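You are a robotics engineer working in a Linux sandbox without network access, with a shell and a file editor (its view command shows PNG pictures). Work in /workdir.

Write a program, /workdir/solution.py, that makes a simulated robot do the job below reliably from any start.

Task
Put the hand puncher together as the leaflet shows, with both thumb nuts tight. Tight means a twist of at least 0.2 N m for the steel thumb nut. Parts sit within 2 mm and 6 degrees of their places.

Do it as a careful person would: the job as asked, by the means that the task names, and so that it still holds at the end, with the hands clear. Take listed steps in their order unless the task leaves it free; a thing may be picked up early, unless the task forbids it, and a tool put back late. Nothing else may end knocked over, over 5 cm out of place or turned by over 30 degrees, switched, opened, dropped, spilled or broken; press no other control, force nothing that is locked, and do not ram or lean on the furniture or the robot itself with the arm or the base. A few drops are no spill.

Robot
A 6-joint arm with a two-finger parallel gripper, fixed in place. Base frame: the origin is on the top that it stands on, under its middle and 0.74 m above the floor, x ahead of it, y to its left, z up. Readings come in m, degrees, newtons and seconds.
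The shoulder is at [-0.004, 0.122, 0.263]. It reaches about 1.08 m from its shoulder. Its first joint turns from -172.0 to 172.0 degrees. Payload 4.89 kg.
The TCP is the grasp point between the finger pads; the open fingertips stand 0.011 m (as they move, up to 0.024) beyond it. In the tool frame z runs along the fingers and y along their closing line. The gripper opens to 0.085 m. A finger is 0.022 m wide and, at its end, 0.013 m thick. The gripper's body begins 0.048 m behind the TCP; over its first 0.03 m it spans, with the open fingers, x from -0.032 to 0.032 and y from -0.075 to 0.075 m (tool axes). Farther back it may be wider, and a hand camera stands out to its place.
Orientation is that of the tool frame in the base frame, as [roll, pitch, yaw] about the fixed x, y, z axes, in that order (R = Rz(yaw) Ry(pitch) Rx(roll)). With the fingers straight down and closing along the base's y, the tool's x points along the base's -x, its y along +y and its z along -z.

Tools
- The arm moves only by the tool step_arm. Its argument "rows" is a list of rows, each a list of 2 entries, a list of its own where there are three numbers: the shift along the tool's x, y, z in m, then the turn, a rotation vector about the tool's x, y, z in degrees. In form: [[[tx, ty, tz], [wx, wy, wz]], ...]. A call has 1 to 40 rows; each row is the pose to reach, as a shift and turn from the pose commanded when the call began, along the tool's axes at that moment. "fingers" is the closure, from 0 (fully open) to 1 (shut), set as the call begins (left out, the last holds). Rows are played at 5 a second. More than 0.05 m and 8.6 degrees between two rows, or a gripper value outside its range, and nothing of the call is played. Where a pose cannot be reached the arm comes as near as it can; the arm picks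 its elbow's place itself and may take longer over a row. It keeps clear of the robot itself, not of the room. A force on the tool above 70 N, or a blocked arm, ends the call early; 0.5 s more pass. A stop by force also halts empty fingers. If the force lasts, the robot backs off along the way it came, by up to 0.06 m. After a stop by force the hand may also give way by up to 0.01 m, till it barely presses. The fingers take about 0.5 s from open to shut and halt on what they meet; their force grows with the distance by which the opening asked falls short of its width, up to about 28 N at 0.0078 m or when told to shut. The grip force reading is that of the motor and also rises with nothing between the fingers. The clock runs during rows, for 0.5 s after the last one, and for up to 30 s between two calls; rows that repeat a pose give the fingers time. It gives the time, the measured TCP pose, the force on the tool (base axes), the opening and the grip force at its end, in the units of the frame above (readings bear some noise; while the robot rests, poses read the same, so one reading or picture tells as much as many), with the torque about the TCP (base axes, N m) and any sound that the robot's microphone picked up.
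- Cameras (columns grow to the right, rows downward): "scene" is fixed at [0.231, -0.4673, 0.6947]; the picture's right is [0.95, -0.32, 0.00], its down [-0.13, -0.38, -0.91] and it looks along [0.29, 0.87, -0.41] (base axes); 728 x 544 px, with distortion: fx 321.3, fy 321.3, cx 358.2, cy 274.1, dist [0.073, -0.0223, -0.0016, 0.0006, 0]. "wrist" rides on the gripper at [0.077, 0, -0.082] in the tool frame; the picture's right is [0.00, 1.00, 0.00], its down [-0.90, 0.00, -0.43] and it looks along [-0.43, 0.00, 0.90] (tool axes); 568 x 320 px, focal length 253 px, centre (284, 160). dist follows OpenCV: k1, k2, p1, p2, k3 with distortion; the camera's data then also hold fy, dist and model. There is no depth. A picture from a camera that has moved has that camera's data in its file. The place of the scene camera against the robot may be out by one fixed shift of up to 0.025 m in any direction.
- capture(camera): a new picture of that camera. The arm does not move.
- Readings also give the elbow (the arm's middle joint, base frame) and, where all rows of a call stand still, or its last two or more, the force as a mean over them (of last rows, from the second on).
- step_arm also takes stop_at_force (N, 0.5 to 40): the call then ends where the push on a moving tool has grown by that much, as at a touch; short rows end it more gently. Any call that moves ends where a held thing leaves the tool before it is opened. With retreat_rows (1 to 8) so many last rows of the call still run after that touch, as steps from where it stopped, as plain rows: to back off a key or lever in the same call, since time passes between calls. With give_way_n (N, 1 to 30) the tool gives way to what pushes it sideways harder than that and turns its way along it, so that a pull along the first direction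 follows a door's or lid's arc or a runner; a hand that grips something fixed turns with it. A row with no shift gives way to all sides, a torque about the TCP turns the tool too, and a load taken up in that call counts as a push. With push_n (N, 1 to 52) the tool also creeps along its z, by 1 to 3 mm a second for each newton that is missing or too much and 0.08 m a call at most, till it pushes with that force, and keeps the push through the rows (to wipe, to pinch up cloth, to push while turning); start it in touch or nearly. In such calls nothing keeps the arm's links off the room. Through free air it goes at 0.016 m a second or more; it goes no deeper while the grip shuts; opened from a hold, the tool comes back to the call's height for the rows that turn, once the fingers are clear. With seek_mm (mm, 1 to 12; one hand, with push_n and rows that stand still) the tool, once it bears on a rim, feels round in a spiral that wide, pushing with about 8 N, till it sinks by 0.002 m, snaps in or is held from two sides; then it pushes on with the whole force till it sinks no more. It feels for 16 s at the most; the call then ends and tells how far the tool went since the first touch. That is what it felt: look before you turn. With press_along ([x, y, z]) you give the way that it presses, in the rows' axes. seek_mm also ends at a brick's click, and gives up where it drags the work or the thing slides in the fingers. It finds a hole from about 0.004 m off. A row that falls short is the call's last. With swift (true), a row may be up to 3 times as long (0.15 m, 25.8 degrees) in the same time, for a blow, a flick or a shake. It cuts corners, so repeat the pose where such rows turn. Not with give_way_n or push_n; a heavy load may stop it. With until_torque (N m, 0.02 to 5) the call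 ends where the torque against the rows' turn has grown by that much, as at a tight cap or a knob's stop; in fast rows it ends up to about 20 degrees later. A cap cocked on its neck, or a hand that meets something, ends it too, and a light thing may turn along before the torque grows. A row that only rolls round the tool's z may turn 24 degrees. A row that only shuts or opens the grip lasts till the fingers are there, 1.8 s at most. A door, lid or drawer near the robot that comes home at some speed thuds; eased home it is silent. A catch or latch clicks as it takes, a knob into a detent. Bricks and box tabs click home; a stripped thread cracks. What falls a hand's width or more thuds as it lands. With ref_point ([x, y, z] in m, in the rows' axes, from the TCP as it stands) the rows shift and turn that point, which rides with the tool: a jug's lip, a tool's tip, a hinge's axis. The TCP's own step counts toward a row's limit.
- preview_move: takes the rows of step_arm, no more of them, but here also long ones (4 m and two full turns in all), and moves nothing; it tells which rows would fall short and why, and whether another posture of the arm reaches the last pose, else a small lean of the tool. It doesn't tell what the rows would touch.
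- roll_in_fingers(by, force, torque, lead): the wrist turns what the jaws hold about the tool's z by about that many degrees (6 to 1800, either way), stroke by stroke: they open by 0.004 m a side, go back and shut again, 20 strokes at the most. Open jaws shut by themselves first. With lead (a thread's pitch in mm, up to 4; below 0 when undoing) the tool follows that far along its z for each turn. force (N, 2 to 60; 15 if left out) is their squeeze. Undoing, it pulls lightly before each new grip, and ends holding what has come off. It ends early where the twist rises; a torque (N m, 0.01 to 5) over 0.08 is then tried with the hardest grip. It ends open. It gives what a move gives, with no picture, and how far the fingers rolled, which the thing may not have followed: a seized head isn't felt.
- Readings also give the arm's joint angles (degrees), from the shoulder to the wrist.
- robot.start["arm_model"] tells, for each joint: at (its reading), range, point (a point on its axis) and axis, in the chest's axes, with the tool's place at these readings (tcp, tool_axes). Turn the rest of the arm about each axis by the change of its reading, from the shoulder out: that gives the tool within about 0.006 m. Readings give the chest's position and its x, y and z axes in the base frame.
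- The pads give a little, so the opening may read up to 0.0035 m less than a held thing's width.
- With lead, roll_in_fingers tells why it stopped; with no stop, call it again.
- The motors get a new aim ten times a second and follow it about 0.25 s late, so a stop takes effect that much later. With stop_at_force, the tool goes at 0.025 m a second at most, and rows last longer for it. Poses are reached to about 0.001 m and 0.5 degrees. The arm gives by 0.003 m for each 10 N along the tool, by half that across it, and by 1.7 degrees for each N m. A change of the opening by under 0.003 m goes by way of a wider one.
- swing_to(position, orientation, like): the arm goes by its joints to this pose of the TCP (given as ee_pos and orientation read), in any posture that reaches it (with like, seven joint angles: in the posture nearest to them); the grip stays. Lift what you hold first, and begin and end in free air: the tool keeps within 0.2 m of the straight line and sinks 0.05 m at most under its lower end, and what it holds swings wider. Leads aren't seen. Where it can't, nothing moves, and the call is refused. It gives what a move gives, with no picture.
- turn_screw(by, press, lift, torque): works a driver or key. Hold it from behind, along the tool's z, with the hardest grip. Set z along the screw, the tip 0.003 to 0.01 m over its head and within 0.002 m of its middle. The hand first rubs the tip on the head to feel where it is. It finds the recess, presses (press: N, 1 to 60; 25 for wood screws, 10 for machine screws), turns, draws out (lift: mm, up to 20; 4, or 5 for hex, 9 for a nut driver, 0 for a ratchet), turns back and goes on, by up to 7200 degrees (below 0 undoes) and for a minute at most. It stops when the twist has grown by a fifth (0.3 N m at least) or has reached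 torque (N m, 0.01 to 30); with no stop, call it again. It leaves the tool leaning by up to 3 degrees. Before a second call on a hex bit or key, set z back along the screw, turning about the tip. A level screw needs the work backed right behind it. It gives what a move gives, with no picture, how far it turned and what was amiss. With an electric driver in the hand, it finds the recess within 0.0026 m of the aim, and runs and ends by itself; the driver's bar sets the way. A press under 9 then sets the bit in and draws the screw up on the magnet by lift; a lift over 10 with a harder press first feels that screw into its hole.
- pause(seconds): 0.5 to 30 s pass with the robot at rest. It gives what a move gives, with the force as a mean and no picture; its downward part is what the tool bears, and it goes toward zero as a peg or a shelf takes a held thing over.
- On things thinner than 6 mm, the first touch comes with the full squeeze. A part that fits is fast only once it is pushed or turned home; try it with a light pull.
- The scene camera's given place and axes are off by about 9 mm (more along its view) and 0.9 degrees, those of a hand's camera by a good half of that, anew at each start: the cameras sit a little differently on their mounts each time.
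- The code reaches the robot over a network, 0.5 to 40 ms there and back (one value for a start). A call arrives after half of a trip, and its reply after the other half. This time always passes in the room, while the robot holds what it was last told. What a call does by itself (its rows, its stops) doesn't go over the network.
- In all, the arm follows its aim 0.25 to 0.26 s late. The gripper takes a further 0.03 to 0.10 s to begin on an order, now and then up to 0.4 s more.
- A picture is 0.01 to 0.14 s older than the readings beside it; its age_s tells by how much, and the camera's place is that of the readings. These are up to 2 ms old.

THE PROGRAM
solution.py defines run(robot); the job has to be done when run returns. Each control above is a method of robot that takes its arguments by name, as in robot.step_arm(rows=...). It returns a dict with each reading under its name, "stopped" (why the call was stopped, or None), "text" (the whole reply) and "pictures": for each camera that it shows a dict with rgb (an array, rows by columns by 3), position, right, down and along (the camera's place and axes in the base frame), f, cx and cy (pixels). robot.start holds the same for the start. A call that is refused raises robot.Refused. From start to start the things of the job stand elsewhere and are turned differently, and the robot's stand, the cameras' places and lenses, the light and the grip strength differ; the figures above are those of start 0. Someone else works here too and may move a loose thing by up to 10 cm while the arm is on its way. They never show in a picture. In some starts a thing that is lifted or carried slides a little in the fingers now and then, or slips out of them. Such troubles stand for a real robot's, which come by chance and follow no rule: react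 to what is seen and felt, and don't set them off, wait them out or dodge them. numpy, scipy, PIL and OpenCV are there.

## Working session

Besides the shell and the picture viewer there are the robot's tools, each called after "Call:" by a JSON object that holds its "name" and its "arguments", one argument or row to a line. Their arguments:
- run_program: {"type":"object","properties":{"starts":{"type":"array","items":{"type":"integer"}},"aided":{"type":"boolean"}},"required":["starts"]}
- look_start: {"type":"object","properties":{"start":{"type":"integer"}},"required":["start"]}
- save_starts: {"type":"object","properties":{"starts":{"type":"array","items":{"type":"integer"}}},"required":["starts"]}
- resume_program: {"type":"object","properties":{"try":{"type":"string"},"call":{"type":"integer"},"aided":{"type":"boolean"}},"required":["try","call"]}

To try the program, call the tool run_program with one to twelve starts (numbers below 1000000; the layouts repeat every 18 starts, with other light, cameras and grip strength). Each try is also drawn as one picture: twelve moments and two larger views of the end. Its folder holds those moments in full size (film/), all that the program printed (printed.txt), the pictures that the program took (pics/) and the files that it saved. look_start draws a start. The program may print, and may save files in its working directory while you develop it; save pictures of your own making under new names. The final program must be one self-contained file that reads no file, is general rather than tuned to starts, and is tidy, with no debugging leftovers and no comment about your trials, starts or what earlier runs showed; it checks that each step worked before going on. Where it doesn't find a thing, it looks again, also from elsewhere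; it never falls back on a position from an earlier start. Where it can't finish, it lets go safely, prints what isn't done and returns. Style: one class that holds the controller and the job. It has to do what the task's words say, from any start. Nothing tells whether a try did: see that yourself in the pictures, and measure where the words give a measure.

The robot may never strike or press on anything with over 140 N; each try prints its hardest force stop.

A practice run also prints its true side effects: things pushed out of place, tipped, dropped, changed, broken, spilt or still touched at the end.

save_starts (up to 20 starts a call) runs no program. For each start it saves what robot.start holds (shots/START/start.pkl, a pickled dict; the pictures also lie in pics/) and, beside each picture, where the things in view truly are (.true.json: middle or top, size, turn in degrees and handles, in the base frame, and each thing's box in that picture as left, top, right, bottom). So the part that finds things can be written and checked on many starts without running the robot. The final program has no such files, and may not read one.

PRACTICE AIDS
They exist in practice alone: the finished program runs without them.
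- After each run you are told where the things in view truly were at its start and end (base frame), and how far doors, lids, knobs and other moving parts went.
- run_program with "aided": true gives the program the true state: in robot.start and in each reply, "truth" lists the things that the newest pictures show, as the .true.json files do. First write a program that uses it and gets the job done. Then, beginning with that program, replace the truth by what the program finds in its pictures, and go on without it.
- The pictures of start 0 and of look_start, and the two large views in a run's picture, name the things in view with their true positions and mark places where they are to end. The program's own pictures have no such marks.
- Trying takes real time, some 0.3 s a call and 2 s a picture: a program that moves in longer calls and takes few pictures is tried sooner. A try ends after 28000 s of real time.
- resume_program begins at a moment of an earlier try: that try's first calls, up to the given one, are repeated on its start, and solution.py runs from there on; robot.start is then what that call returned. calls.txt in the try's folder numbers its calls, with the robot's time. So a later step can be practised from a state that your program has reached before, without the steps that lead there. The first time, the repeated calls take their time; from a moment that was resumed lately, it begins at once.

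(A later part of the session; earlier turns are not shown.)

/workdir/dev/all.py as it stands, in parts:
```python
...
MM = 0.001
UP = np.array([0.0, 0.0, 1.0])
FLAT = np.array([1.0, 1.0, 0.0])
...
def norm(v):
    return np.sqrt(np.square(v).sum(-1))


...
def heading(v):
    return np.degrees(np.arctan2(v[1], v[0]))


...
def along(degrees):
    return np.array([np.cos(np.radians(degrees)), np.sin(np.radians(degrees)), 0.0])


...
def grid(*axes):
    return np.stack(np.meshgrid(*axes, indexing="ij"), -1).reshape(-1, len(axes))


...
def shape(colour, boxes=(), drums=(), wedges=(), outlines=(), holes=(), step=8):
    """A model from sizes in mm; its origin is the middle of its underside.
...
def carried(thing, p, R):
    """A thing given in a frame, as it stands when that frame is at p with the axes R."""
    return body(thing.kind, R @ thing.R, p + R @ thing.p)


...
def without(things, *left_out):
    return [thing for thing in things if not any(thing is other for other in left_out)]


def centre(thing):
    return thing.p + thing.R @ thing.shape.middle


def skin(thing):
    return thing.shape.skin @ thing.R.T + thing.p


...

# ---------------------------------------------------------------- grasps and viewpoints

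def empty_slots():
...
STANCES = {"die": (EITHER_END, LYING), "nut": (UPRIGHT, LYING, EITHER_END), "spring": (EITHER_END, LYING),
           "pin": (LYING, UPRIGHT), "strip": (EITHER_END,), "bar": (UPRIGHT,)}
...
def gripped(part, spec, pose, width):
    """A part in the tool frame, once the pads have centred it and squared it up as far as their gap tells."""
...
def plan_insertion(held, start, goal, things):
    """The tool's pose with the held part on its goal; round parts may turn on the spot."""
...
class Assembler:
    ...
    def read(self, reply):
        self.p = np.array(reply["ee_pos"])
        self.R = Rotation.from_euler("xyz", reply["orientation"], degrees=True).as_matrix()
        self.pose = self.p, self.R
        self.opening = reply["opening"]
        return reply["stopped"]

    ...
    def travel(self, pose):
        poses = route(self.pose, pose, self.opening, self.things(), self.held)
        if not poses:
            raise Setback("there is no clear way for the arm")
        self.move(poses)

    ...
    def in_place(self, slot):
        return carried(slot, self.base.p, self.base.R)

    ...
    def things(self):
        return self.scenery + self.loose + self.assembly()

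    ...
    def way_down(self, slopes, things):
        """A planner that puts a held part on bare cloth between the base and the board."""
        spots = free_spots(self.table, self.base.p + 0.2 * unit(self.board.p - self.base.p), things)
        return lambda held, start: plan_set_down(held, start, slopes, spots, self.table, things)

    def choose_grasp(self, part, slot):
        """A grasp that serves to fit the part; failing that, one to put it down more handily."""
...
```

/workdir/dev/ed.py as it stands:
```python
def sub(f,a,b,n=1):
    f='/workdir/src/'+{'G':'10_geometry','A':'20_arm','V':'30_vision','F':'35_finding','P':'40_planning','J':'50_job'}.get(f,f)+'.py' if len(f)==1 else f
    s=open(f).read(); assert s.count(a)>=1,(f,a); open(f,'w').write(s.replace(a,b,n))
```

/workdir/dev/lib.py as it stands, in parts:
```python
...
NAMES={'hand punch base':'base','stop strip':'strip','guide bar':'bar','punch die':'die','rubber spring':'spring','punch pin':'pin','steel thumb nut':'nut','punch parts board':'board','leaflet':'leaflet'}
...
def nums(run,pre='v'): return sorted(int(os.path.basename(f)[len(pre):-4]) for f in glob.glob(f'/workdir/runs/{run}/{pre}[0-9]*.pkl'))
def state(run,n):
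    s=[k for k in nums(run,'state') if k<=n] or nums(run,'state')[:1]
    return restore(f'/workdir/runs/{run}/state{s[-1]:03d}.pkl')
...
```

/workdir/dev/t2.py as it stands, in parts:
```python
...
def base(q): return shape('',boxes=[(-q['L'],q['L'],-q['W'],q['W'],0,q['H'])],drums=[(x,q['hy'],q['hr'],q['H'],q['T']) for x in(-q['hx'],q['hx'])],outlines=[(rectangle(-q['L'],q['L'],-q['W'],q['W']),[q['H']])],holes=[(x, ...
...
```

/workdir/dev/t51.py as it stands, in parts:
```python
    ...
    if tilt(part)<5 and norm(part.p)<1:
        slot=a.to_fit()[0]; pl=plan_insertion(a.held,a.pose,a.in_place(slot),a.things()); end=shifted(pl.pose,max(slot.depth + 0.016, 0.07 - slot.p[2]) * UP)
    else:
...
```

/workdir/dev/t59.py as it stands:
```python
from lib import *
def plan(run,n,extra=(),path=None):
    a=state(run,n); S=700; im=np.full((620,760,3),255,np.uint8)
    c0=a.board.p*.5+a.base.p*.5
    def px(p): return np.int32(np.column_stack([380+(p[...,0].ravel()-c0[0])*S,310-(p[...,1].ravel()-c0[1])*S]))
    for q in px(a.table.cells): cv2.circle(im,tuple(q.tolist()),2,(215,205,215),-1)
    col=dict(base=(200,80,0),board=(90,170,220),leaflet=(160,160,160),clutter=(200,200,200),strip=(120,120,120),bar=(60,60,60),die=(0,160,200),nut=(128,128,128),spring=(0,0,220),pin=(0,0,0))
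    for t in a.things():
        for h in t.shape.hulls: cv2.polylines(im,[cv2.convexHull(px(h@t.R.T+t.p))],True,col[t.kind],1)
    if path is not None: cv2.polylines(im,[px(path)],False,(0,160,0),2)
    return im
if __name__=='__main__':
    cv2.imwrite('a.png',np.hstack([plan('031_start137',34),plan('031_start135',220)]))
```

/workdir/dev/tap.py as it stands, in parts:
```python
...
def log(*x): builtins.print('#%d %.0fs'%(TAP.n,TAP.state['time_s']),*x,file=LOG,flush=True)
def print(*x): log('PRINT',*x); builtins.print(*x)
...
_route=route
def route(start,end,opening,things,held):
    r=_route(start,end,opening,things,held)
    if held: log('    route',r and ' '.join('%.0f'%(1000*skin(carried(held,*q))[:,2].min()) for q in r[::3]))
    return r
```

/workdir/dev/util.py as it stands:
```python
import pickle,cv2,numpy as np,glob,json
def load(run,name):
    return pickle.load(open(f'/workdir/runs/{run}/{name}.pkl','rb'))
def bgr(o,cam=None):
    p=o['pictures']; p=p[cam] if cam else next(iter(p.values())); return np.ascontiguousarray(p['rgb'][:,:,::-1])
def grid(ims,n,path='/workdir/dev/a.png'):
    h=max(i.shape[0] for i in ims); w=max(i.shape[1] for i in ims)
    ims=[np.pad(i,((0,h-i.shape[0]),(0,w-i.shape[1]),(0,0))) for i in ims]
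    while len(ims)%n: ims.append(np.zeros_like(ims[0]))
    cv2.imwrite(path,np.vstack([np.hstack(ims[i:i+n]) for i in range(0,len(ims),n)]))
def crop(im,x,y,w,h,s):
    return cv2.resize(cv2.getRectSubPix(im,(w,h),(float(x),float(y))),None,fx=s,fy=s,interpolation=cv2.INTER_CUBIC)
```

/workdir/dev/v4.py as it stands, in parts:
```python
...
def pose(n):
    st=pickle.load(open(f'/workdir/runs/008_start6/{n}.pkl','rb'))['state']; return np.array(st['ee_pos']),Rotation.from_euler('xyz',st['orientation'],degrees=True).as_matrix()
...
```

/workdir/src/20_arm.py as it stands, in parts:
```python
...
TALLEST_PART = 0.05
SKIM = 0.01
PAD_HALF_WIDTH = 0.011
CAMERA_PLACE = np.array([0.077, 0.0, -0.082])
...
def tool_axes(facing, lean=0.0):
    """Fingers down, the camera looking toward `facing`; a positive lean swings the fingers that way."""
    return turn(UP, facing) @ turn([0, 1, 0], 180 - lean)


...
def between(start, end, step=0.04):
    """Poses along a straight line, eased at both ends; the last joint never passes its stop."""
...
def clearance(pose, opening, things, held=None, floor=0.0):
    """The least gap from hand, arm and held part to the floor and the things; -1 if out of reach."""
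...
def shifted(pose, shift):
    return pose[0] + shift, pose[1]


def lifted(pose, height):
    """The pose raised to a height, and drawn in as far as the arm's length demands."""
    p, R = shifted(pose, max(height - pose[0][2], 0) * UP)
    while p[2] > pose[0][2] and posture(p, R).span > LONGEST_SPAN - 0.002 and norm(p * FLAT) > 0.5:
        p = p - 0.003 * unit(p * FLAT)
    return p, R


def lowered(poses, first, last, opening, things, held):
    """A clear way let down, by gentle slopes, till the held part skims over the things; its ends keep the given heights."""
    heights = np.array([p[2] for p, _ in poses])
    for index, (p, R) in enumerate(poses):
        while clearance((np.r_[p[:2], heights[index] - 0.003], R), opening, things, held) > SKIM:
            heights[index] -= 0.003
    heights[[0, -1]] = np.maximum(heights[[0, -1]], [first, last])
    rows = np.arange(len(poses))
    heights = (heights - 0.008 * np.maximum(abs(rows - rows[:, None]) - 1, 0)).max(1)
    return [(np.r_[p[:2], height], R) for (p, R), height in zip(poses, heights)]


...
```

Call:
{"name": "run_program", "arguments": {
  "starts": [0,3,4,8,9,12,7,2],
  "aided": true
}}

```text
start 0: the program ran to its end; ended at 736 s after 376 calls; force stops 0; side effects: none; picture: runs/032_start0/film.png
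truly, at the start (base frame, m): hand punch base middle [0.455, 0.092, 0.027], turned 171.0 degrees; stop strip middle [0.936, 0.106, 0.016], turned 177.0 degrees; guide bar middle [0.974, -0.001, 0.016], turned 162.0 degrees; punch die middle [0.801, -0.056, 0.009], turned -116.0 degrees; rubber spring middle [0.584, -0.001, 0.01], turned -10.0 degrees; punch pin middle [0.955, 0.212, 0.024], turned -128.0 degrees; punch die middle [1.091, 0.12, 0.009], turned -179.0 degrees; rubber spring middle [0.669, 0.118, 0.01], turned -77.0 degrees; punch pin middle [0.833, 0.208, 0.016], turned 176.0 degrees; steel thumb nut middle [0.692, -0.003, 0.008], turned 80.0 degrees; steel thumb nut middle [0.616, 0.134, 0.008], turned 78.0 degrees
truly, at the end (base frame, m): hand punch base middle [0.455, 0.092, 0.027], turned 171.0 degrees; stop strip middle [0.936, 0.106, 0.016], turned 177.0 degrees; guide bar middle [0.974, -0.001, 0.016], turned 162.0 degrees; punch die middle [0.736, 0.201, 0.009], turned 35.0 degrees; rubber spring middle [0.584, -0.001, 0.01], turned -10.0 degrees; punch pin middle [0.557, -0.092, 0.024], turned 5.0 degrees; punch die middle [1.091, 0.12, 0.009], turned -179.0 degrees; rubber spring middle [0.662, 0.094, 0.01], turned -68.0 degrees; punch pin middle [0.833, 0.208, 0.016], turned 176.0 degrees; steel thumb nut middle [0.664, 0.003, 0.008], turned -34.0 degrees; steel thumb nut middle [0.704, 0.184, 0.008], turned 37.0 degrees
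truly, parts that move: plate cleaner flip lid turns from 0 (shut) to 140 (open) degrees: 125 at the start, 125 to 125 on the way, 125 at the end
Setback: the pin is not where it was.
The hand puncher is assembled and both nuts are tight.

start 3: the program ran to its end; ended at 850 s after 443 calls; force stops 0; side effects: none; picture: runs/032_start3/film.png
truly, at the start (base frame, m): hand punch base middle [0.445, 0.005, 0.027], turned -162.0 degrees; stop strip middle [0.93, 0.017, 0.016], turned 180.0 degrees; guide bar middle [0.965, -0.087, 0.016], turned 175.0 degrees; punch die middle [0.928, 0.065, 0.018], turned -64.0 degrees; rubber spring middle [0.739, 0.126, 0.01], turned -54.0 degrees; punch pin middle [0.906, 0.127, 0.024], turned 117.0 degrees; punch die middle [1.113, 0.048, 0.009], turned -151.0 degrees; rubber spring middle [0.64, 0.124, 0.01], turned -109.0 degrees; punch pin middle [0.636, -0.094, 0.024], turned -41.0 degrees; steel thumb nut middle [0.642, -0.006, 0.008], turned 168.0 degrees; steel thumb nut middle [0.762, -0.144, 0.008], turned -23.0 degrees; plate cleaner cap middle [0.55, -0.47, 0.231], turned -165.0 degrees; plate cleaner flip lid middle [0.558, -0.499, 0.254], turned to 125.0 degrees (shut 0.0, open 140.0); plate cleaner bottle middle [0.55, -0.47, 0.119], turned -165.0 degrees; large printing plate middle [0.276, -0.356, 0.0], turned -180.0 degrees
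truly, at the end (base frame, m): hand punch base middle [0.445, 0.005, 0.027], turned -162.0 degrees; stop strip middle [0.93, 0.018, 0.016], turned -180.0 degrees; guide bar middle [0.965, -0.087, 0.016], turned 175.0 degrees; punch die middle [0.578, -0.173, 0.009], turned -150.0 degrees; rubber spring middle [0.633, 0.076, 0.01], turned 21.0 degrees; punch pin middle [0.595, 0.148, 0.024], turned 154.0 degrees; punch die middle [1.113, 0.048, 0.009], turned -151.0 degrees; rubber spring middle [0.695, 0.103, 0.009], turned -80.0 degrees; punch pin middle [0.607, -0.074, 0.015], turned -18.0 degrees; steel thumb nut middle [0.629, 0.0, 0.008], turned 48.0 degrees; steel thumb nut middle [0.675, -0.008, 0.008], turned -68.0 degrees; plate cleaner cap middle [0.55, -0.47, 0.231], turned -165.0 degrees; plate cleaner flip lid middle [0.558, -0.499, 0.254], turned to 125.0 degrees (shut 0.0, open 140.0); plate cleaner bottle middle [0.55, -0.47, 0.119], turned -165.0 degrees
truly, parts that move: plate cleaner flip lid turns from 0 (shut) to 140 (open) degrees: 125 at the start, 125 to 125 on the way, 125 at the end
Setback: the nut is not where it was.
The hand puncher is assembled and both nuts are tight.

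start 4: the program ran to its end; ended at 950 s after 437 calls; force stops 0; side effects: none; picture: runs/032_start4/film.png
truly, at the start (base frame, m): hand punch base middle [0.493, 0.013, 0.027], turned -94.0 degrees; stop strip middle [0.88, 0.004, 0.016], turned 178.0 degrees; guide bar middle [0.985, -0.077, 0.016], turned 178.0 degrees; punch die middle [0.765, -0.207, 0.009], turned 43.0 degrees; rubber spring middle [0.797, -0.053, 0.019], turned 84.0 degrees; punch pin middle [0.792, 0.061, 0.033], turned 130.0 degrees; punch die middle [0.676, 0.121, 0.009], turned 46.0 degrees; rubber spring middle [1.027, 0.075, 0.01], turned -103.0 degrees; punch pin middle [0.65, -0.052, 0.024], turned 14.0 degrees; steel thumb nut middle [0.797, -0.149, 0.008], turned 170.0 degrees; steel thumb nut middle [0.623, -0.117, 0.008], turned -34.0 degrees
truly, at the end (base frame, m): hand punch base middle [0.493, 0.013, 0.027], turned -94.0 degrees; stop strip middle [0.88, 0.004, 0.016], turned 178.0 degrees; guide bar middle [0.985, -0.077, 0.016], turned 178.0 degrees; punch die middle [0.577, -0.2, 0.009], turned -71.0 degrees; rubber spring middle [0.664, -0.006, 0.009], turned 63.0 degrees; punch pin middle [0.577, -0.03, 0.024], turned 102.0 degrees; punch die middle [0.676, 0.121, 0.009], turned 46.0 degrees; rubber spring middle [1.027, 0.075, 0.01], turned -103.0 degrees; punch pin middle [0.569, -0.002, 0.024], turned -84.0 degrees; steel thumb nut middle [0.663, 0.081, 0.008], turned 79.0 degrees; steel thumb nut middle [0.662, -0.131, 0.008], turned -128.0 degrees
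truly, parts that move: plate cleaner flip lid turns from 0 (shut) to 140 (open) degrees: 125 at the start, 125 to 125 on the way, 125 at the end
Setback: the spring is not between the fingers.
The hand puncher is assembled and both nuts are tight.

start 8: the program ran to its end; ended at 697 s after 352 calls; force stops 0; side effects: none; picture: runs/032_start8/film.png
truly, at the start (base frame, m): hand punch base middle [0.559, 0.039, 0.027], turned -179.0 degrees; stop strip middle [0.93, 0.017, 0.016], turned 180.0 degrees; guide bar middle [0.93, -0.061, 0.016], turned 180.0 degrees; punch die middle [0.815, -0.129, 0.009], turned -104.0 degrees; rubber spring middle [0.663, -0.073, 0.01], turned -152.0 degrees; punch pin middle [0.704, -0.145, 0.024], turned 72.0 degrees; punch die middle [1.063, -0.02, 0.009], turned 4.0 degrees; rubber spring middle [0.675, 0.122, 0.01], turned -78.0 degrees; punch pin middle [0.939, 0.105, 0.033], turned 131.0 degrees; steel thumb nut middle [0.535, -0.055, 0.008], turned -6.0 degrees; steel thumb nut middle [0.716, -0.092, 0.008], turned -46.0 degrees
truly, at the end (base frame, m): hand punch base middle [0.559, 0.039, 0.027], turned -179.0 degrees; stop strip middle [0.93, 0.017, 0.016], turned -180.0 degrees; guide bar middle [0.93, -0.061, 0.016], turned -180.0 degrees; punch die middle [0.569, -0.19, 0.011], turned -26.0 degrees; rubber spring middle [0.663, -0.07, 0.01], turned -108.0 degrees; punch pin middle [0.533, -0.088, 0.024], turned -44.0 degrees; punch die middle [1.063, -0.02, 0.009], turned 4.0 degrees; rubber spring middle [0.875, -0.164, 0.01], turned 51.0 degrees; punch pin middle [0.419, -0.108, 0.015], turned 89.0 degrees; steel thumb nut middle [0.615, -0.078, 0.008], turned 72.0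 degrees; steel thumb nut middle [0.634, -0.141, 0.008], turned -45.0 degrees; plate cleaner cap middle [0.55, -0.47, 0.231], turned -165.0 degrees
truly, parts that move: plate cleaner flip lid turns from 0 (shut) to 140 (open) degrees: 125 at the start, 125 to 125 on the way, 125 at the end
Setback: the nut is not where it was.
The hand puncher is assembled and both nuts are tight.

start 9: the program ran to its end; ended at 532 s after 281 calls; force stops 0; side effects: none; picture: runs/032_start9/film.png
truly, at the start (base frame, m): hand punch base middle [0.526, -0.163, 0.027], turned 106.0 degrees; stop strip middle [0.811, -0.504, 0.016], turned 135.0 degrees; guide bar middle [0.729, -0.594, 0.014], turned -42.0 degrees; punch die middle [0.879, -0.626, 0.009], turned -162.0 degrees; rubber spring middle [0.589, -0.326, 0.01], turned -49.0 degrees; punch pin middle [0.585, -0.499, 0.024], turned 5.0 degrees; punch die middle [0.938, -0.563, 0.011], turned -139.0 degrees; rubber spring middle [0.643, -0.38, 0.01], turned 112.0 degrees; punch pin middle [0.487, -0.299, 0.024], turned -31.0 degrees; steel thumb nut middle [0.745, -0.284, 0.008], turned -43.0 degrees; steel thumb nut middle [0.416, -0.369, 0.008], turned 9.0 degrees; plate cleaner flip lid middle [0.183, -0.606, 0.254], turned to 125.0 degrees (shut 0.0, open 140.0); plate cleaner cap middle [0.198, -0.58, 0.231], turned 150.0 degrees; plate cleaner bottle middle [0.198, -0.58, 0.119], turned 150.0 degrees; large printing plate middle [0.084, -0.305, 0.0], turned 135.0 degrees
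truly, at the end (base frame, m): hand punch base middle [0.526, -0.163, 0.027], turned 106.0 degrees; stop strip middle [0.811, -0.504, 0.016], turned 135.0 degrees; guide bar middle [0.729, -0.594, 0.014], turned -42.0 degrees; punch die middle [0.879, -0.626, 0.009], turned -162.0 degrees; rubber spring middle [0.572, -0.394, 0.009], turned -139.0 degrees; punch pin middle [0.639, -0.204, 0.015], turned 45.0 degrees; punch die middle [0.938, -0.563, 0.011], turned -139.0 degrees; rubber spring middle [0.648, -0.335, 0.009], turned 62.0 degrees; punch pin middle [0.462, -0.261, 0.024], turned 101.0 degrees; steel thumb nut middle [0.65, -0.28, 0.008], turned -45.0 degrees; steel thumb nut middle [0.616, -0.337, 0.008], turned -5.0 degrees
truly, parts that move: plate cleaner flip lid turns from 0 (shut) to 140 (open) degrees: 125 at the start, 125 to 125 on the way, 125 at the end
The hand puncher is assembled and both nuts are tight.

start 12: the program ran to its end; ended at 651 s after 331 calls; force stops 0; side effects: none; picture: runs/032_start12/film.png
truly, at the start (base frame, m): hand punch base middle [0.492, -0.282, 0.027], turned -92.0 degrees; stop strip middle [0.741, -0.575, 0.016], turned 135.0 degrees; guide bar middle [0.685, -0.63, 0.016], turned 135.0 degrees; punch die middle [0.813, -0.719, 0.009], turned -87.0 degrees; rubber spring middle [0.653, -0.327, 0.01], turned -23.0 degrees; punch pin middle [0.611, -0.397, 0.024], turned 120.0 degrees; punch die middle [0.899, -0.598, 0.009], turned -25.0 degrees; rubber spring middle [0.495, -0.509, 0.01], turned 25.0 degrees; punch pin middle [0.55, -0.455, 0.024], turned -43.0 degrees; steel thumb nut middle [0.388, -0.424, 0.008], turned -33.0 degrees; steel thumb nut middle [0.509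, -0.613, 0.008], turned 119.0 degrees
truly, at the end (base frame, m): hand punch base middle [0.492, -0.282, 0.027], turned -92.0 degrees; stop strip middle [0.741, -0.575, 0.016], turned 135.0 degrees; guide bar middle [0.685, -0.63, 0.016], turned 135.0 degrees; punch die middle [0.813, -0.719, 0.009], turned -87.0 degrees; rubber spring middle [0.626, -0.335, 0.009], turned -115.0 degrees; punch pin middle [0.484, -0.48, 0.024], turned 36.0 degrees; punch die middle [0.899, -0.598, 0.009], turned -25.0 degrees; rubber spring middle [0.575, -0.372, 0.009], turned 57.0 degrees; punch pin middle [0.454, -0.506, 0.015], turned -47.0 degrees; steel thumb nut middle [0.334, -0.512, 0.008], turned -159.0 degrees; steel thumb nut middle [0.379, -0.416, 0.014], turned 36.0 degrees; plate cleaner cap middle [0.127, -0.651, 0.231], turned 150.0 degrees; plate cleaner flip lid middle [0.112, -0.676, 0.254], turned to 125.0 degrees (shut 0.0, open 140.0); plate cleaner bottle middle [0.127, -0.651, 0.119], turned 150.0 degrees
truly, parts that move: plate cleaner flip lid turns from 0 (shut) to 140 (open) degrees: 125 at the start, 125 to 125 on the way, 125 at the end
Setback: something is in the way to the spring.
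The hand puncher is assembled and both nuts are tight.

start 7: the program ran to its end; ended at 719 s after 370 calls; force stops 0; side effects: none; picture: runs/032_start7/film.png
truly, at the start (base frame, m): hand punch base middle [0.484, 0.069, 0.027], turned 16.0 degrees; stop strip middle [0.986, -0.139, 0.007], turned -178.0 degrees; guide bar middle [0.936, -0.038, 0.016], turned 176.0 degrees; punch die middle [0.742, 0.058, 0.012], turned -110.0 degrees; rubber spring middle [0.912, 0.034, 0.019], turned -71.0 degrees; punch pin middle [0.662, -0.028, 0.024], turned -137.0 degrees; punch die middle [1.113, 0.06, 0.009], turned -83.0 degrees; rubber spring middle [0.591, -0.144, 0.01], turned 102.0 degrees; punch pin middle [0.54, -0.05, 0.024], turned -72.0 degrees; steel thumb nut middle [0.719, -0.044, 0.008], turned -156.0 degrees; steel thumb nut middle [0.834, -0.127, 0.008], turned 2.0 degrees; punch parts board middle [0.901, 0.036, 0.021], turned 176.0 degrees
truly, at the end (base frame, m): hand punch base middle [0.484, 0.069, 0.027], turned 16.0 degrees; stop strip middle [0.986, -0.139, 0.007], turned -178.0 degrees; guide bar middle [0.936, -0.038, 0.016], turned 176.0 degrees; punch die middle [0.742, 0.058, 0.012], turned -110.0 degrees; rubber spring middle [0.625, -0.109, 0.01], turned 66.0 degrees; punch pin middle [0.701, -0.027, 0.024], turned -34.0 degrees; punch die middle [1.113, 0.06, 0.009], turned -83.0 degrees; rubber spring middle [0.614, -0.006, 0.01], turned -111.0 degrees; punch pin middle [0.668, 0.109, 0.015], turned 11.0 degrees; steel thumb nut middle [0.534, -0.146, 0.008], turned -5.0 degrees; steel thumb nut middle [0.689, 0.015, 0.014], turned 57.0 degrees; plate cleaner cap middle [0.55, -0.47, 0.231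], turned -165.0 degrees
truly, parts that move: plate cleaner flip lid turns from 0 (shut) to 140 (open) degrees: 125 at the start, 125 to 125 on the way, 125 at the end
The hand puncher is assembled and both nuts are tight.

start 2: the program ran to its end; ended at 762 s after 392 calls; force stops 0; side effects: none; picture: runs/032_start2/film.png
truly, at the start (base frame, m): hand punch base middle [0.541, -0.181, 0.027], turned -40.0 degrees; stop strip middle [0.902, -0.59, 0.014], turned 135.0 degrees; guide bar middle [0.756, -0.559, 0.016], turned 135.0 degrees; punch die middle [0.744, -0.627, 0.009], turned -57.0 degrees; rubber spring middle [0.601, -0.418, 0.01], turned 167.0 degrees; punch pin middle [0.556, -0.448, 0.024], turned 158.0 degrees; punch die middle [0.646, -0.318, 0.009], turned 143.0 degrees; rubber spring middle [0.825, -0.489, 0.019], turned -92.0 degrees; punch pin middle [0.924, -0.497, 0.033], turned 89.0 degrees; steel thumb nut middle [0.584, -0.334, 0.008], turned 81.0 degrees; steel thumb nut middle [0.696, -0.242, 0.008], turned -34.0 degrees
truly, at the end (base frame, m): hand punch base middle [0.541, -0.181, 0.027], turned -40.0 degrees; stop strip middle [0.902, -0.59, 0.014], turned 135.0 degrees; guide bar middle [0.756, -0.559, 0.016], turned 135.0 degrees; punch die middle [0.421, -0.307, 0.009], turned -113.0 degrees; rubber spring middle [0.683, -0.257, 0.01], turned 2.0 degrees; punch pin middle [0.568, -0.396, 0.024], turned -150.0 degrees; punch die middle [0.669, -0.312, 0.011], turned -117.0 degrees; rubber spring middle [0.492, -0.325, 0.01], turned -18.0 degrees; punch pin middle [0.924, -0.497, 0.033], turned 89.0 degrees; steel thumb nut middle [0.589, -0.392, 0.008], turned 10.0 degrees; steel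 thumb nut middle [0.629, -0.362, 0.008], turned -117.0 degrees
truly, parts that move: plate cleaner flip lid turns from 0 (shut) to 140 (open) degrees: 125 at the start, 125 to 125 on the way, 125 at the end
The hand puncher is assembled and both nuts are tight.
```

```bash
cd /workdir; cat runs/032_*/drops.txt | python3 -c "
import sys,collections
D=collections.defaultdict(list)
for l in sys.stdin:
    k,h,lean,st,d,t=l.split(); D[int(lean),int(h)].append('%s%s%s%s'%(k[0],d,'L' if 5<int(t)<175 else '','*' if st=='6' else ''))
for k in sorted(D): print(k,' '.join(sorted(D[k])))"
```

```text
(0, 5) d14 d7* n4* n6* p43 s3* s4*
(0, 10) d18 d20 d20 d4* n12 n9* p35L p50 s11 s13 s18 s19 s4* s8* s9*
(0, 20) d20* d7 n17 n18 p16L p9* p9* p92L s17 s17L* s18 s18 s19 s19 s9*
(0, 45) d25L d62* n18 n34 n50 n73 p88L p89 s14 s19 s8* s9*
(15, 5) n1* n18 p49 s10 s13* s14 s19 s20 s21
(15, 10) d19L* n19 n19 n7 p102L* s21 s21
(15, 20) n36L n54 p47* s22L* s31L* s39L s40L
(15, 45) d58 n100 n33* n38 n55 p27L
(35, 5) d25 d28 s10 s14* s16* s24
(35, 10) n17* n26 s2 s2*
(35, 20) n10* n24L* n25 p53 s17*
(35, 45) d105* d23 n49* n54 s20 s27L*
```

```bash
cd /workdir/dev && cat > t60.py <<'E'
from lib import *
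import re
for f in sorted(glob.glob('/workdir/runs/0[23]*_start*/log.txt')):
    run=f.split('/')[-2]
    if run[:3] in ('022','023','026','027','030','032'): continue
    L=open(f).read().split('\n')
    for i,l in enumerate(L):
        m=re.match(r'#(\d+) \d+s PRINT Setback: the (die|nut|spring|pin) is no longer',l)
        if not m: continue
        n=int(m[1]); kind=m[2]
        N=nums(run); k0=[k for k in N if k<=n][-1]
        o=pickle.load(open(f'/workdir/runs/{run}/v{k0:03d}.pkl','rb')); p0=np.array(o['state']['ee_pos'])
        before=[]
        for k in [k for k in N if k<=n][-40:]:
            for t in pickle.load(open(f'/workdir/runs/{run}/v{k:03d}.pkl','rb')).get('truth',[]):
                if NAMES.get(t['name'])==kind: before.append(np.array(t['centre'])); 
                if NAMES.get(t['name'])==kind and k==k0 and norm(np.array(t['centre'])-p0)<.04: tl=t['tilt']
        after=None
        for k in [k for k in N if k>n][:25]:
            for t in pickle.load(open(f'/workdir/runs/{run}/v{k:03d}.pkl','rb')).get('truth',[]):
                if NAMES.get(t['name'])=='base': B=np.array(t['centre'])
                if NAMES.get(t['name'])==kind and t['centre'][2]>-.01 and all(norm(np.array(t['centre'])-b)>.008 for b in before) and after is None: after=t
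        g=[x for x in L[:i] if 'choose_grasp' in x][-1]; direct='True' in g
        row=[x for x in L[max(0,i-2):i] if 'stopped in row' in x]; row=row and re.search(r'row (\d+)',row[-1])[1]
        rt=[x for x in L[max(0,i-4):i] if 'route' in x]
        if after:
            c=np.array(after['centre']); d=(B-p0)*FLAT; t=np.clip((c-p0)@d/(d@d),0,1); off=norm((c-p0-t*d)*FLAT)
            s='off %.0f from pick %.0f tilt %.0f'%(off*1000,norm((c-p0)*FLAT)*1000,after['tilt'])
        else: s='LOST'
        print(run[:3],run[9:],kind,'t%.0f'%tl,'D' if direct else 'i','row',row,s,'|',rt and rt[-1].split('route')[1][:44])
E
python3 t60.py
```

```text
020 75 die t0 D row 14 off 60 from pick 60 tilt 180 |  [70, 102, 102] 32
020 75 nut t2 D row 11 off 37 from pick 37 tilt 180 |  [100, 100, 97] 27
020 75 nut t2 D row 13 off 86 from pick 91 tilt 90 |  [110, 110, 95] 26
021 75 spring t2 D row 10 off 4 from pick 21 tilt 90 |  [110, 110, 100] 69
021 81 die t90 i row 7 off 33 from pick 33 tilt 180 | []
021 81 die t0 D row 7 off 8 from pick 10 tilt 0 | []
024 84 die t0 D row 10 off 5 from pick 65 tilt 0 |  [74, 103, 103] 74
024 86 pin t0 D row 8 off 77 from pick 77 tilt 71 |  [120, 132, 132] 94
024 86 pin t71 D row 9 LOST |  [130, 130, 130] 81
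024 91 die t0 D row [] LOST | []
024 93 die t0 D row 14 off 1 from pick 62 tilt 0 |  [100, 102, 102] 81
024 93 die t1 i row 13 off 15 from pick 25 tilt 0 |  [100, 100, 57] 68
024 94 die t0 D row [] off 63 from pick 63 tilt 180 | []
024 94 nut t2 D row 11 off 52 from pick 52 tilt 180 |  [100, 100, 95] 66
024 94 nut t90 i row 22 LOST |  [70, 70, 54] 68
025 66 die t0 D row [] off 4 from pick 205 tilt 0 |  [70, 101, 101] 31
025 94 nut t2 D row 19 off 78 from pick 188 tilt 90 |  [100, 100, 96] 26
025 96 nut t1 D row 16 off 5 from pick 41 tilt 0 |  [90, 95, 95] 25
028 104 die t0 D row 18 off 4 from pick 53 tilt 90 |  5 33 54 46 51 51 32 28 31 55 71
028 104 nut t20 i row 19 off 51 from pick 153 tilt 180 |  4 19 19 20 36 50 53 51 40 16 11
028 104 spring t0 i row [] off 35 from pick 392 tilt 0 |  2 12 20 22 22 21 21 29 51 52 52 42 19 12
029 119 nut t1 i row 38 off 67 from pick 328 tilt 0 |  2 10 19 19 19 19 19 19 29 37 25 19 10 10 10
029 126 die t0 D row 11 off 27 from pick 27 tilt 90 |  3 12 34 58 58 50 40 63 71
031 131 nut t1 D row 19 off 53 from pick 171 tilt 180 |  12 26 50 50 50 34 46 65 70
031 131 nut t2 D row 8 off 14 from pick 14 tilt 0 |  3 16 40 59 59 53 53 56 62 70
031 132 nut t2 D row 12 off 33 from pick 47 tilt 180 |  2 18 37 59 59 59 43 19 11 21 45 56 56 62 70
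031 137 die t34 i row 11 LOST |  4 32 46 48 37 30 30 14 11 10 10
```

```bash
cd /workdir/dev && python3 --version && cat t51.py && cat > /tmp/e.py <<'E'
from ed import sub
s=open('/workdir/src/20_arm.py').read()
i=s.index('\n\ndef lowered(')
open('/workdir/src/20_arm.py','w').write(s[:i].replace('SKIM = 0.01\n',''))
sub('P','''# ---------------------------------------------------------------- grasps and viewpoints
''','''# ---------------------------------------------------------------- ways through the air

SKIM = 0.01
CARRYING_STEP = 0.013


def sunk(pose, start, opening, things, held, gap):
    """How far a pose may sink before hand or part come within a gap of something; None if they are within it already.

    Near the start of a way, where the part lay among its neighbours, a smaller gap will do.
    """
    gap *= min(0.3 + norm((pose[0] - start[0]) * FLAT) / 0.03, 1)
    depth, trial = None, 0
    while (spare := clearance(shifted(pose, -trial * UP), opening, things, held) - gap) > 0:
        depth, trial = trial, trial + max(spare - MM, 2 * MM)
    return depth


def detour(poses, opening, things, held, table):
    """A clear way bent sideways, so that the held part goes round tall things and keeps off the table's edge."""
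    def hazard(pose):
        depth, part = sunk(pose, poses[0], opening, things, held, 1.4 * SKIM), carried(held, *pose)
        if depth is None:
            return np.inf
        to_edge = -(table.hull @ [*centre(part)[:2], 1]).max()
        return (0.1 + ((skin(part)[:, 2].min() - depth) / 0.05) ** 2) * (1 + (max(0.1 - to_edge, 0) / 0.04) ** 2)

    lanes = np.arange(-10, 11)
    shifts = lanes[:, None] * CARRYING_STEP * np.cross(UP, along(heading(poses[-1][0] - poses[0][0])))
    hazards = np.array([[hazard(shifted(pose, shift)) for shift in shifts] for pose in poses]) + 0.003 * abs(lanes)
    straight = lanes.argmax() // 2
    hazards[:, straight] = np.minimum(hazards[:, straight], 100)
    ahead = np.full(hazards.shape, np.inf)
    ahead[-1, straight] = 0
    for _ in range(hazards.size):
        ahead = np.minimum(ahead, hazards + ndimage.minimum_filter(ahead, 3))
    cells, every = [(0, straight)], grid(range(len(poses)), range(len(lanes)))
    while ahead[cells[-1]] > 0:
        cells.append(min(map(tuple, every[abs(every - cells[-1]).max(1) == 1]), key=lambda cell: ahead[cell]))
    points = np.array([poses[row][0] + shifts[lane] for row, lane in cells])
    points[1:-1] = (points[:-2] + points[1:-1] + points[2:]) / 3
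    return [(point, poses[row][1]) for point, (row, _) in zip(points, cells)]


def lowered(poses, first, last, opening, things, held):
    """A clear way let down, by gentle slopes, till the held part skims over the things; its ends keep the given heights."""
    heights = np.array([pose[0][2] - (sunk(pose, poses[0], opening, things, held, SKIM) or 0) for pose in poses])
    heights[[0, -1]] = np.maximum(heights[[0, -1]], [first, last])
    rows = np.arange(len(poses))
    heights = (heights - 0.01 * np.maximum(abs(rows - rows[:, None]) - 1, 0)).max(1)
    return [(np.r_[p[:2], height], R) for (p, R), height in zip(poses, heights)]


def route(start, end, opening, things, held, table):
    """The poses of the lowest clear way up, across and down; None if there is none.

    A part is carried slowly, and one that could roll away also very low, so that it comes to no harm if it slips.
    """
    floor, margin, step = (0.014, 0.016, CARRYING_STEP) if held else (TALLEST_PART, 0.012, 0.04)
    for height in (0, *np.arange(0.04, 0.145, 0.01), 0.16, 0.19, 0.23, 0.28, 0.34, 0.42):
        a, b = lifted(start, height), lifted(end, height)
        if any(clearance(pose, opening, things, held, floor) < margin for pose in [a] + between(a, b, 0.015)[::-1]):
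            continue
        if all(clearance(pose, opening, things) > 0 for pose in between(end, b, 0.01)[2:]):
            across = [a] + between(a, b, step)
            if held and held.shape.round:
                across = detour(across, opening, things, held, table)
                across = lowered(across, start[0][2] + 0.006, end[0][2], opening, things, held)
            return between(start, across[0], 0.02) + across[1:] + between(across[-1], end, 0.02) + [end]
    return None


# ---------------------------------------------------------------- grasps and viewpoints
''')
sub('J','self.things(), self.held)\n        if not poses','self.things(), self.held, self.table)\n        if not poses')
sub('J','max(slot.depth + 0.016, 0.07 - slot.p[2]) * UP','(slot.depth + 0.016) * UP')
sub('/workdir/dev/tap.py','def route(start,end,opening,things,held):\n    r=_route(start,end,opening,things,held)','def route(start,end,opening,things,held,table):\n    r=_route(start,end,opening,things,held,table)')
E
PYTHONPATH=. python3 /tmp/e.py && cat > t61.py <<'E'
from lib import *
import time,t59
def sim(run,n,kinds):
    a=state(run,n); a.pose=(np.array([.6,-.1,.2]),tool_axes(0)); out=[]
    for kind in kinds:
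        for slot in [s for s in a.slots if s.kind==kind]:
            part=sorted((p for p in a.loose if p.kind==kind),key=lambda p:norm(p.p-a.base.p))[0]
            if kind in('strip','bar'): a.loose=without(a.loose,part); slot.filled=True; continue
            g,direct=a.choose_grasp(part,slot); a.loose=without(a.loose,part)
            if g:
                held=gripped(g.part,g.spec,g.pose,g.width); th=a.things()
                if direct: end=shifted(plan_insertion(held,g.pose,a.in_place(slot),th).pose,(slot.depth+.016)*UP)
                else:
                    for sl in STANCES[kind]:
                        pl=a.way_down(sl,th)(held,g.pose)
                        if pl: break
                    end=shifted(pl.pose,SKIM*UP)
                t=time.time(); r=route(g.pose,end,g.width,th,held,a.table); t=time.time()-t
                h=np.array([skin(carried(held,*q))[:,2].min() for q in r]); c=[clearance(q,g.width,th,held) for q in r[5:-2]]
                st=max(norm(q[0]-p[0]) for p,q in zip(r,r[1:]))
                print(run[-3:],kind,'D' if direct else 'i','%.1fs'%t,'n%d risk %.1f minc %.0f st %.0f|'%(len(r),((h/.05)**2).sum(),1000*min(c),1000*st),' '.join('%.0f'%(1000*x) for x in h[::3]))
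                out.append(np.array([centre(carried(held,*q)) for q in r]))
            slot.filled=True
    return out
if __name__=='__main__':
    ims=[]
    for run in sys.argv[1:]:
        n=nums(run,'state')[0]
        ims.append(t59.plan(run,n,path=sim(run,n,['die','strip','bar','nut','spring','pin'])))
    cv2.imwrite('a.png',np.hstack(ims[:2]))
E
sed -i 's/cv2.polylines(im,\[px(path)\],False,(0,160,0),2)/cv2.polylines(im,[px(q) for q in path],False,(0,160,0),1)/' t59.py; python3 t61.py 031_start137 031_start132
```

```text
Python 3.13.15
from lib import *
import time
for run,n,m in (('027_start98',1072,1080),('027_start102',674,683),('024_start94',301,309),('024_start94',228,236),('026_start96',163,171)):
    a=state(run,n); v=loadv(run,m,a.mount_error,a.cloth); a.pose=v.tool_p,v.tool_R; a.p,a.R=a.pose
    part=a.loose[-1]; a.loose=a.loose[:-1]; a.held=gripped(part,GRIPS[part.kind],a.pose,v.opening)
    if tilt(part)<5 and norm(part.p)<1:
        slot=a.to_fit()[0]; pl=plan_insertion(a.held,a.pose,a.in_place(slot),a.things()); end=shifted(pl.pose,max(slot.depth + 0.016, 0.07 - slot.p[2]) * UP)
    else:
        for sl in STANCES[part.kind]:
            pl=a.way_down(sl,a.things())(a.held,a.pose)
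            if pl: break
        end=shifted(pl.pose,SKIM*UP)
    t=time.time(); P=route(a.pose,end,v.opening,a.things(),a.held); t=time.time()-t
    print(run,part.kind,'%.1fs'%t,' '.join('%.0f'%(1000*skin(carried(a.held,*q))[:,2].min()) for q in P))
    print('  clear',' '.join('%.0f'%(1000*clearance(q,v.opening,a.things(),a.held)) for q in P), 'maxstep %.3f'%max(norm(x[0]-y[0]) for x,y in zip(P,P[1:])))
137 die i 1.6s n29 risk 2.5 minc 10 st 18| 2 9 26 27 12 11 11 11 11 10
137 die D 1.6s n36 risk 5.1 minc 11 st 18| 11 16 20 20 20 11 11 11 11 11 29 35
137 nut i 1.7s n43 risk 7.0 minc 10 st 18| 2 12 20 20 20 23 23 23 24 25 24 12 27 19 10
137 nut i 2.4s n45 risk 7.2 minc 10 st 15| 1 6 20 20 20 23 23 24 20 24 24 20 11 27 13
137 spring D 1.7s n23 risk 9.8 minc 11 st 20| 2 7 11 11 11 31 56 62
137 spring D 3.3s n40 risk 11.8 minc 10 st 21| 2 7 11 11 14 12 11 12 11 11 21 51 56 62
137 pin D 1.6s n26 risk 14.1 minc 11 st 17| 1 6 11 12 11 11 32 62 78
137 pin D 3.9s n47 risk 15.1 minc 11 st 21| 1 6 11 11 11 11 11 11 11 11 11 12 11 32 62 78
132 die D 2.6s n41 risk 5.0 minc 11 st 18| 2 8 13 23 12 11 11 11 11 11 11 12 29 35
132 die i 2.8s n48 risk 10.9 minc 5 st 21| 2 7 20 20 21 29 20 30 33 27 42 34 18 11 17 11
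132 nut D 1.6s n24 risk 13.2 minc 11 st 19| 1 6 11 11 11 34 56 70
132 nut i 1.7s n28 risk 1.3 minc 10 st 18| 1 9 11 12 11 12 13 12 11 10
132 spring D 1.1s n21 risk 9.7 minc 11 st 18| 2 7 11 11 21 51 62
132 spring D 1.6s n28 risk 10.1 minc 11 st 20| 2 9 11 11 11 11 11 41 56 62
132 pin D 1.7s n27 risk 14.1 minc 11 st 20| 1 9 11 11 11 11 22 52 78
132 pin D 2.3s n33 risk 14.4 minc 11 st 18| 1 6 11 11 11 11 11 11 22 52 78
```

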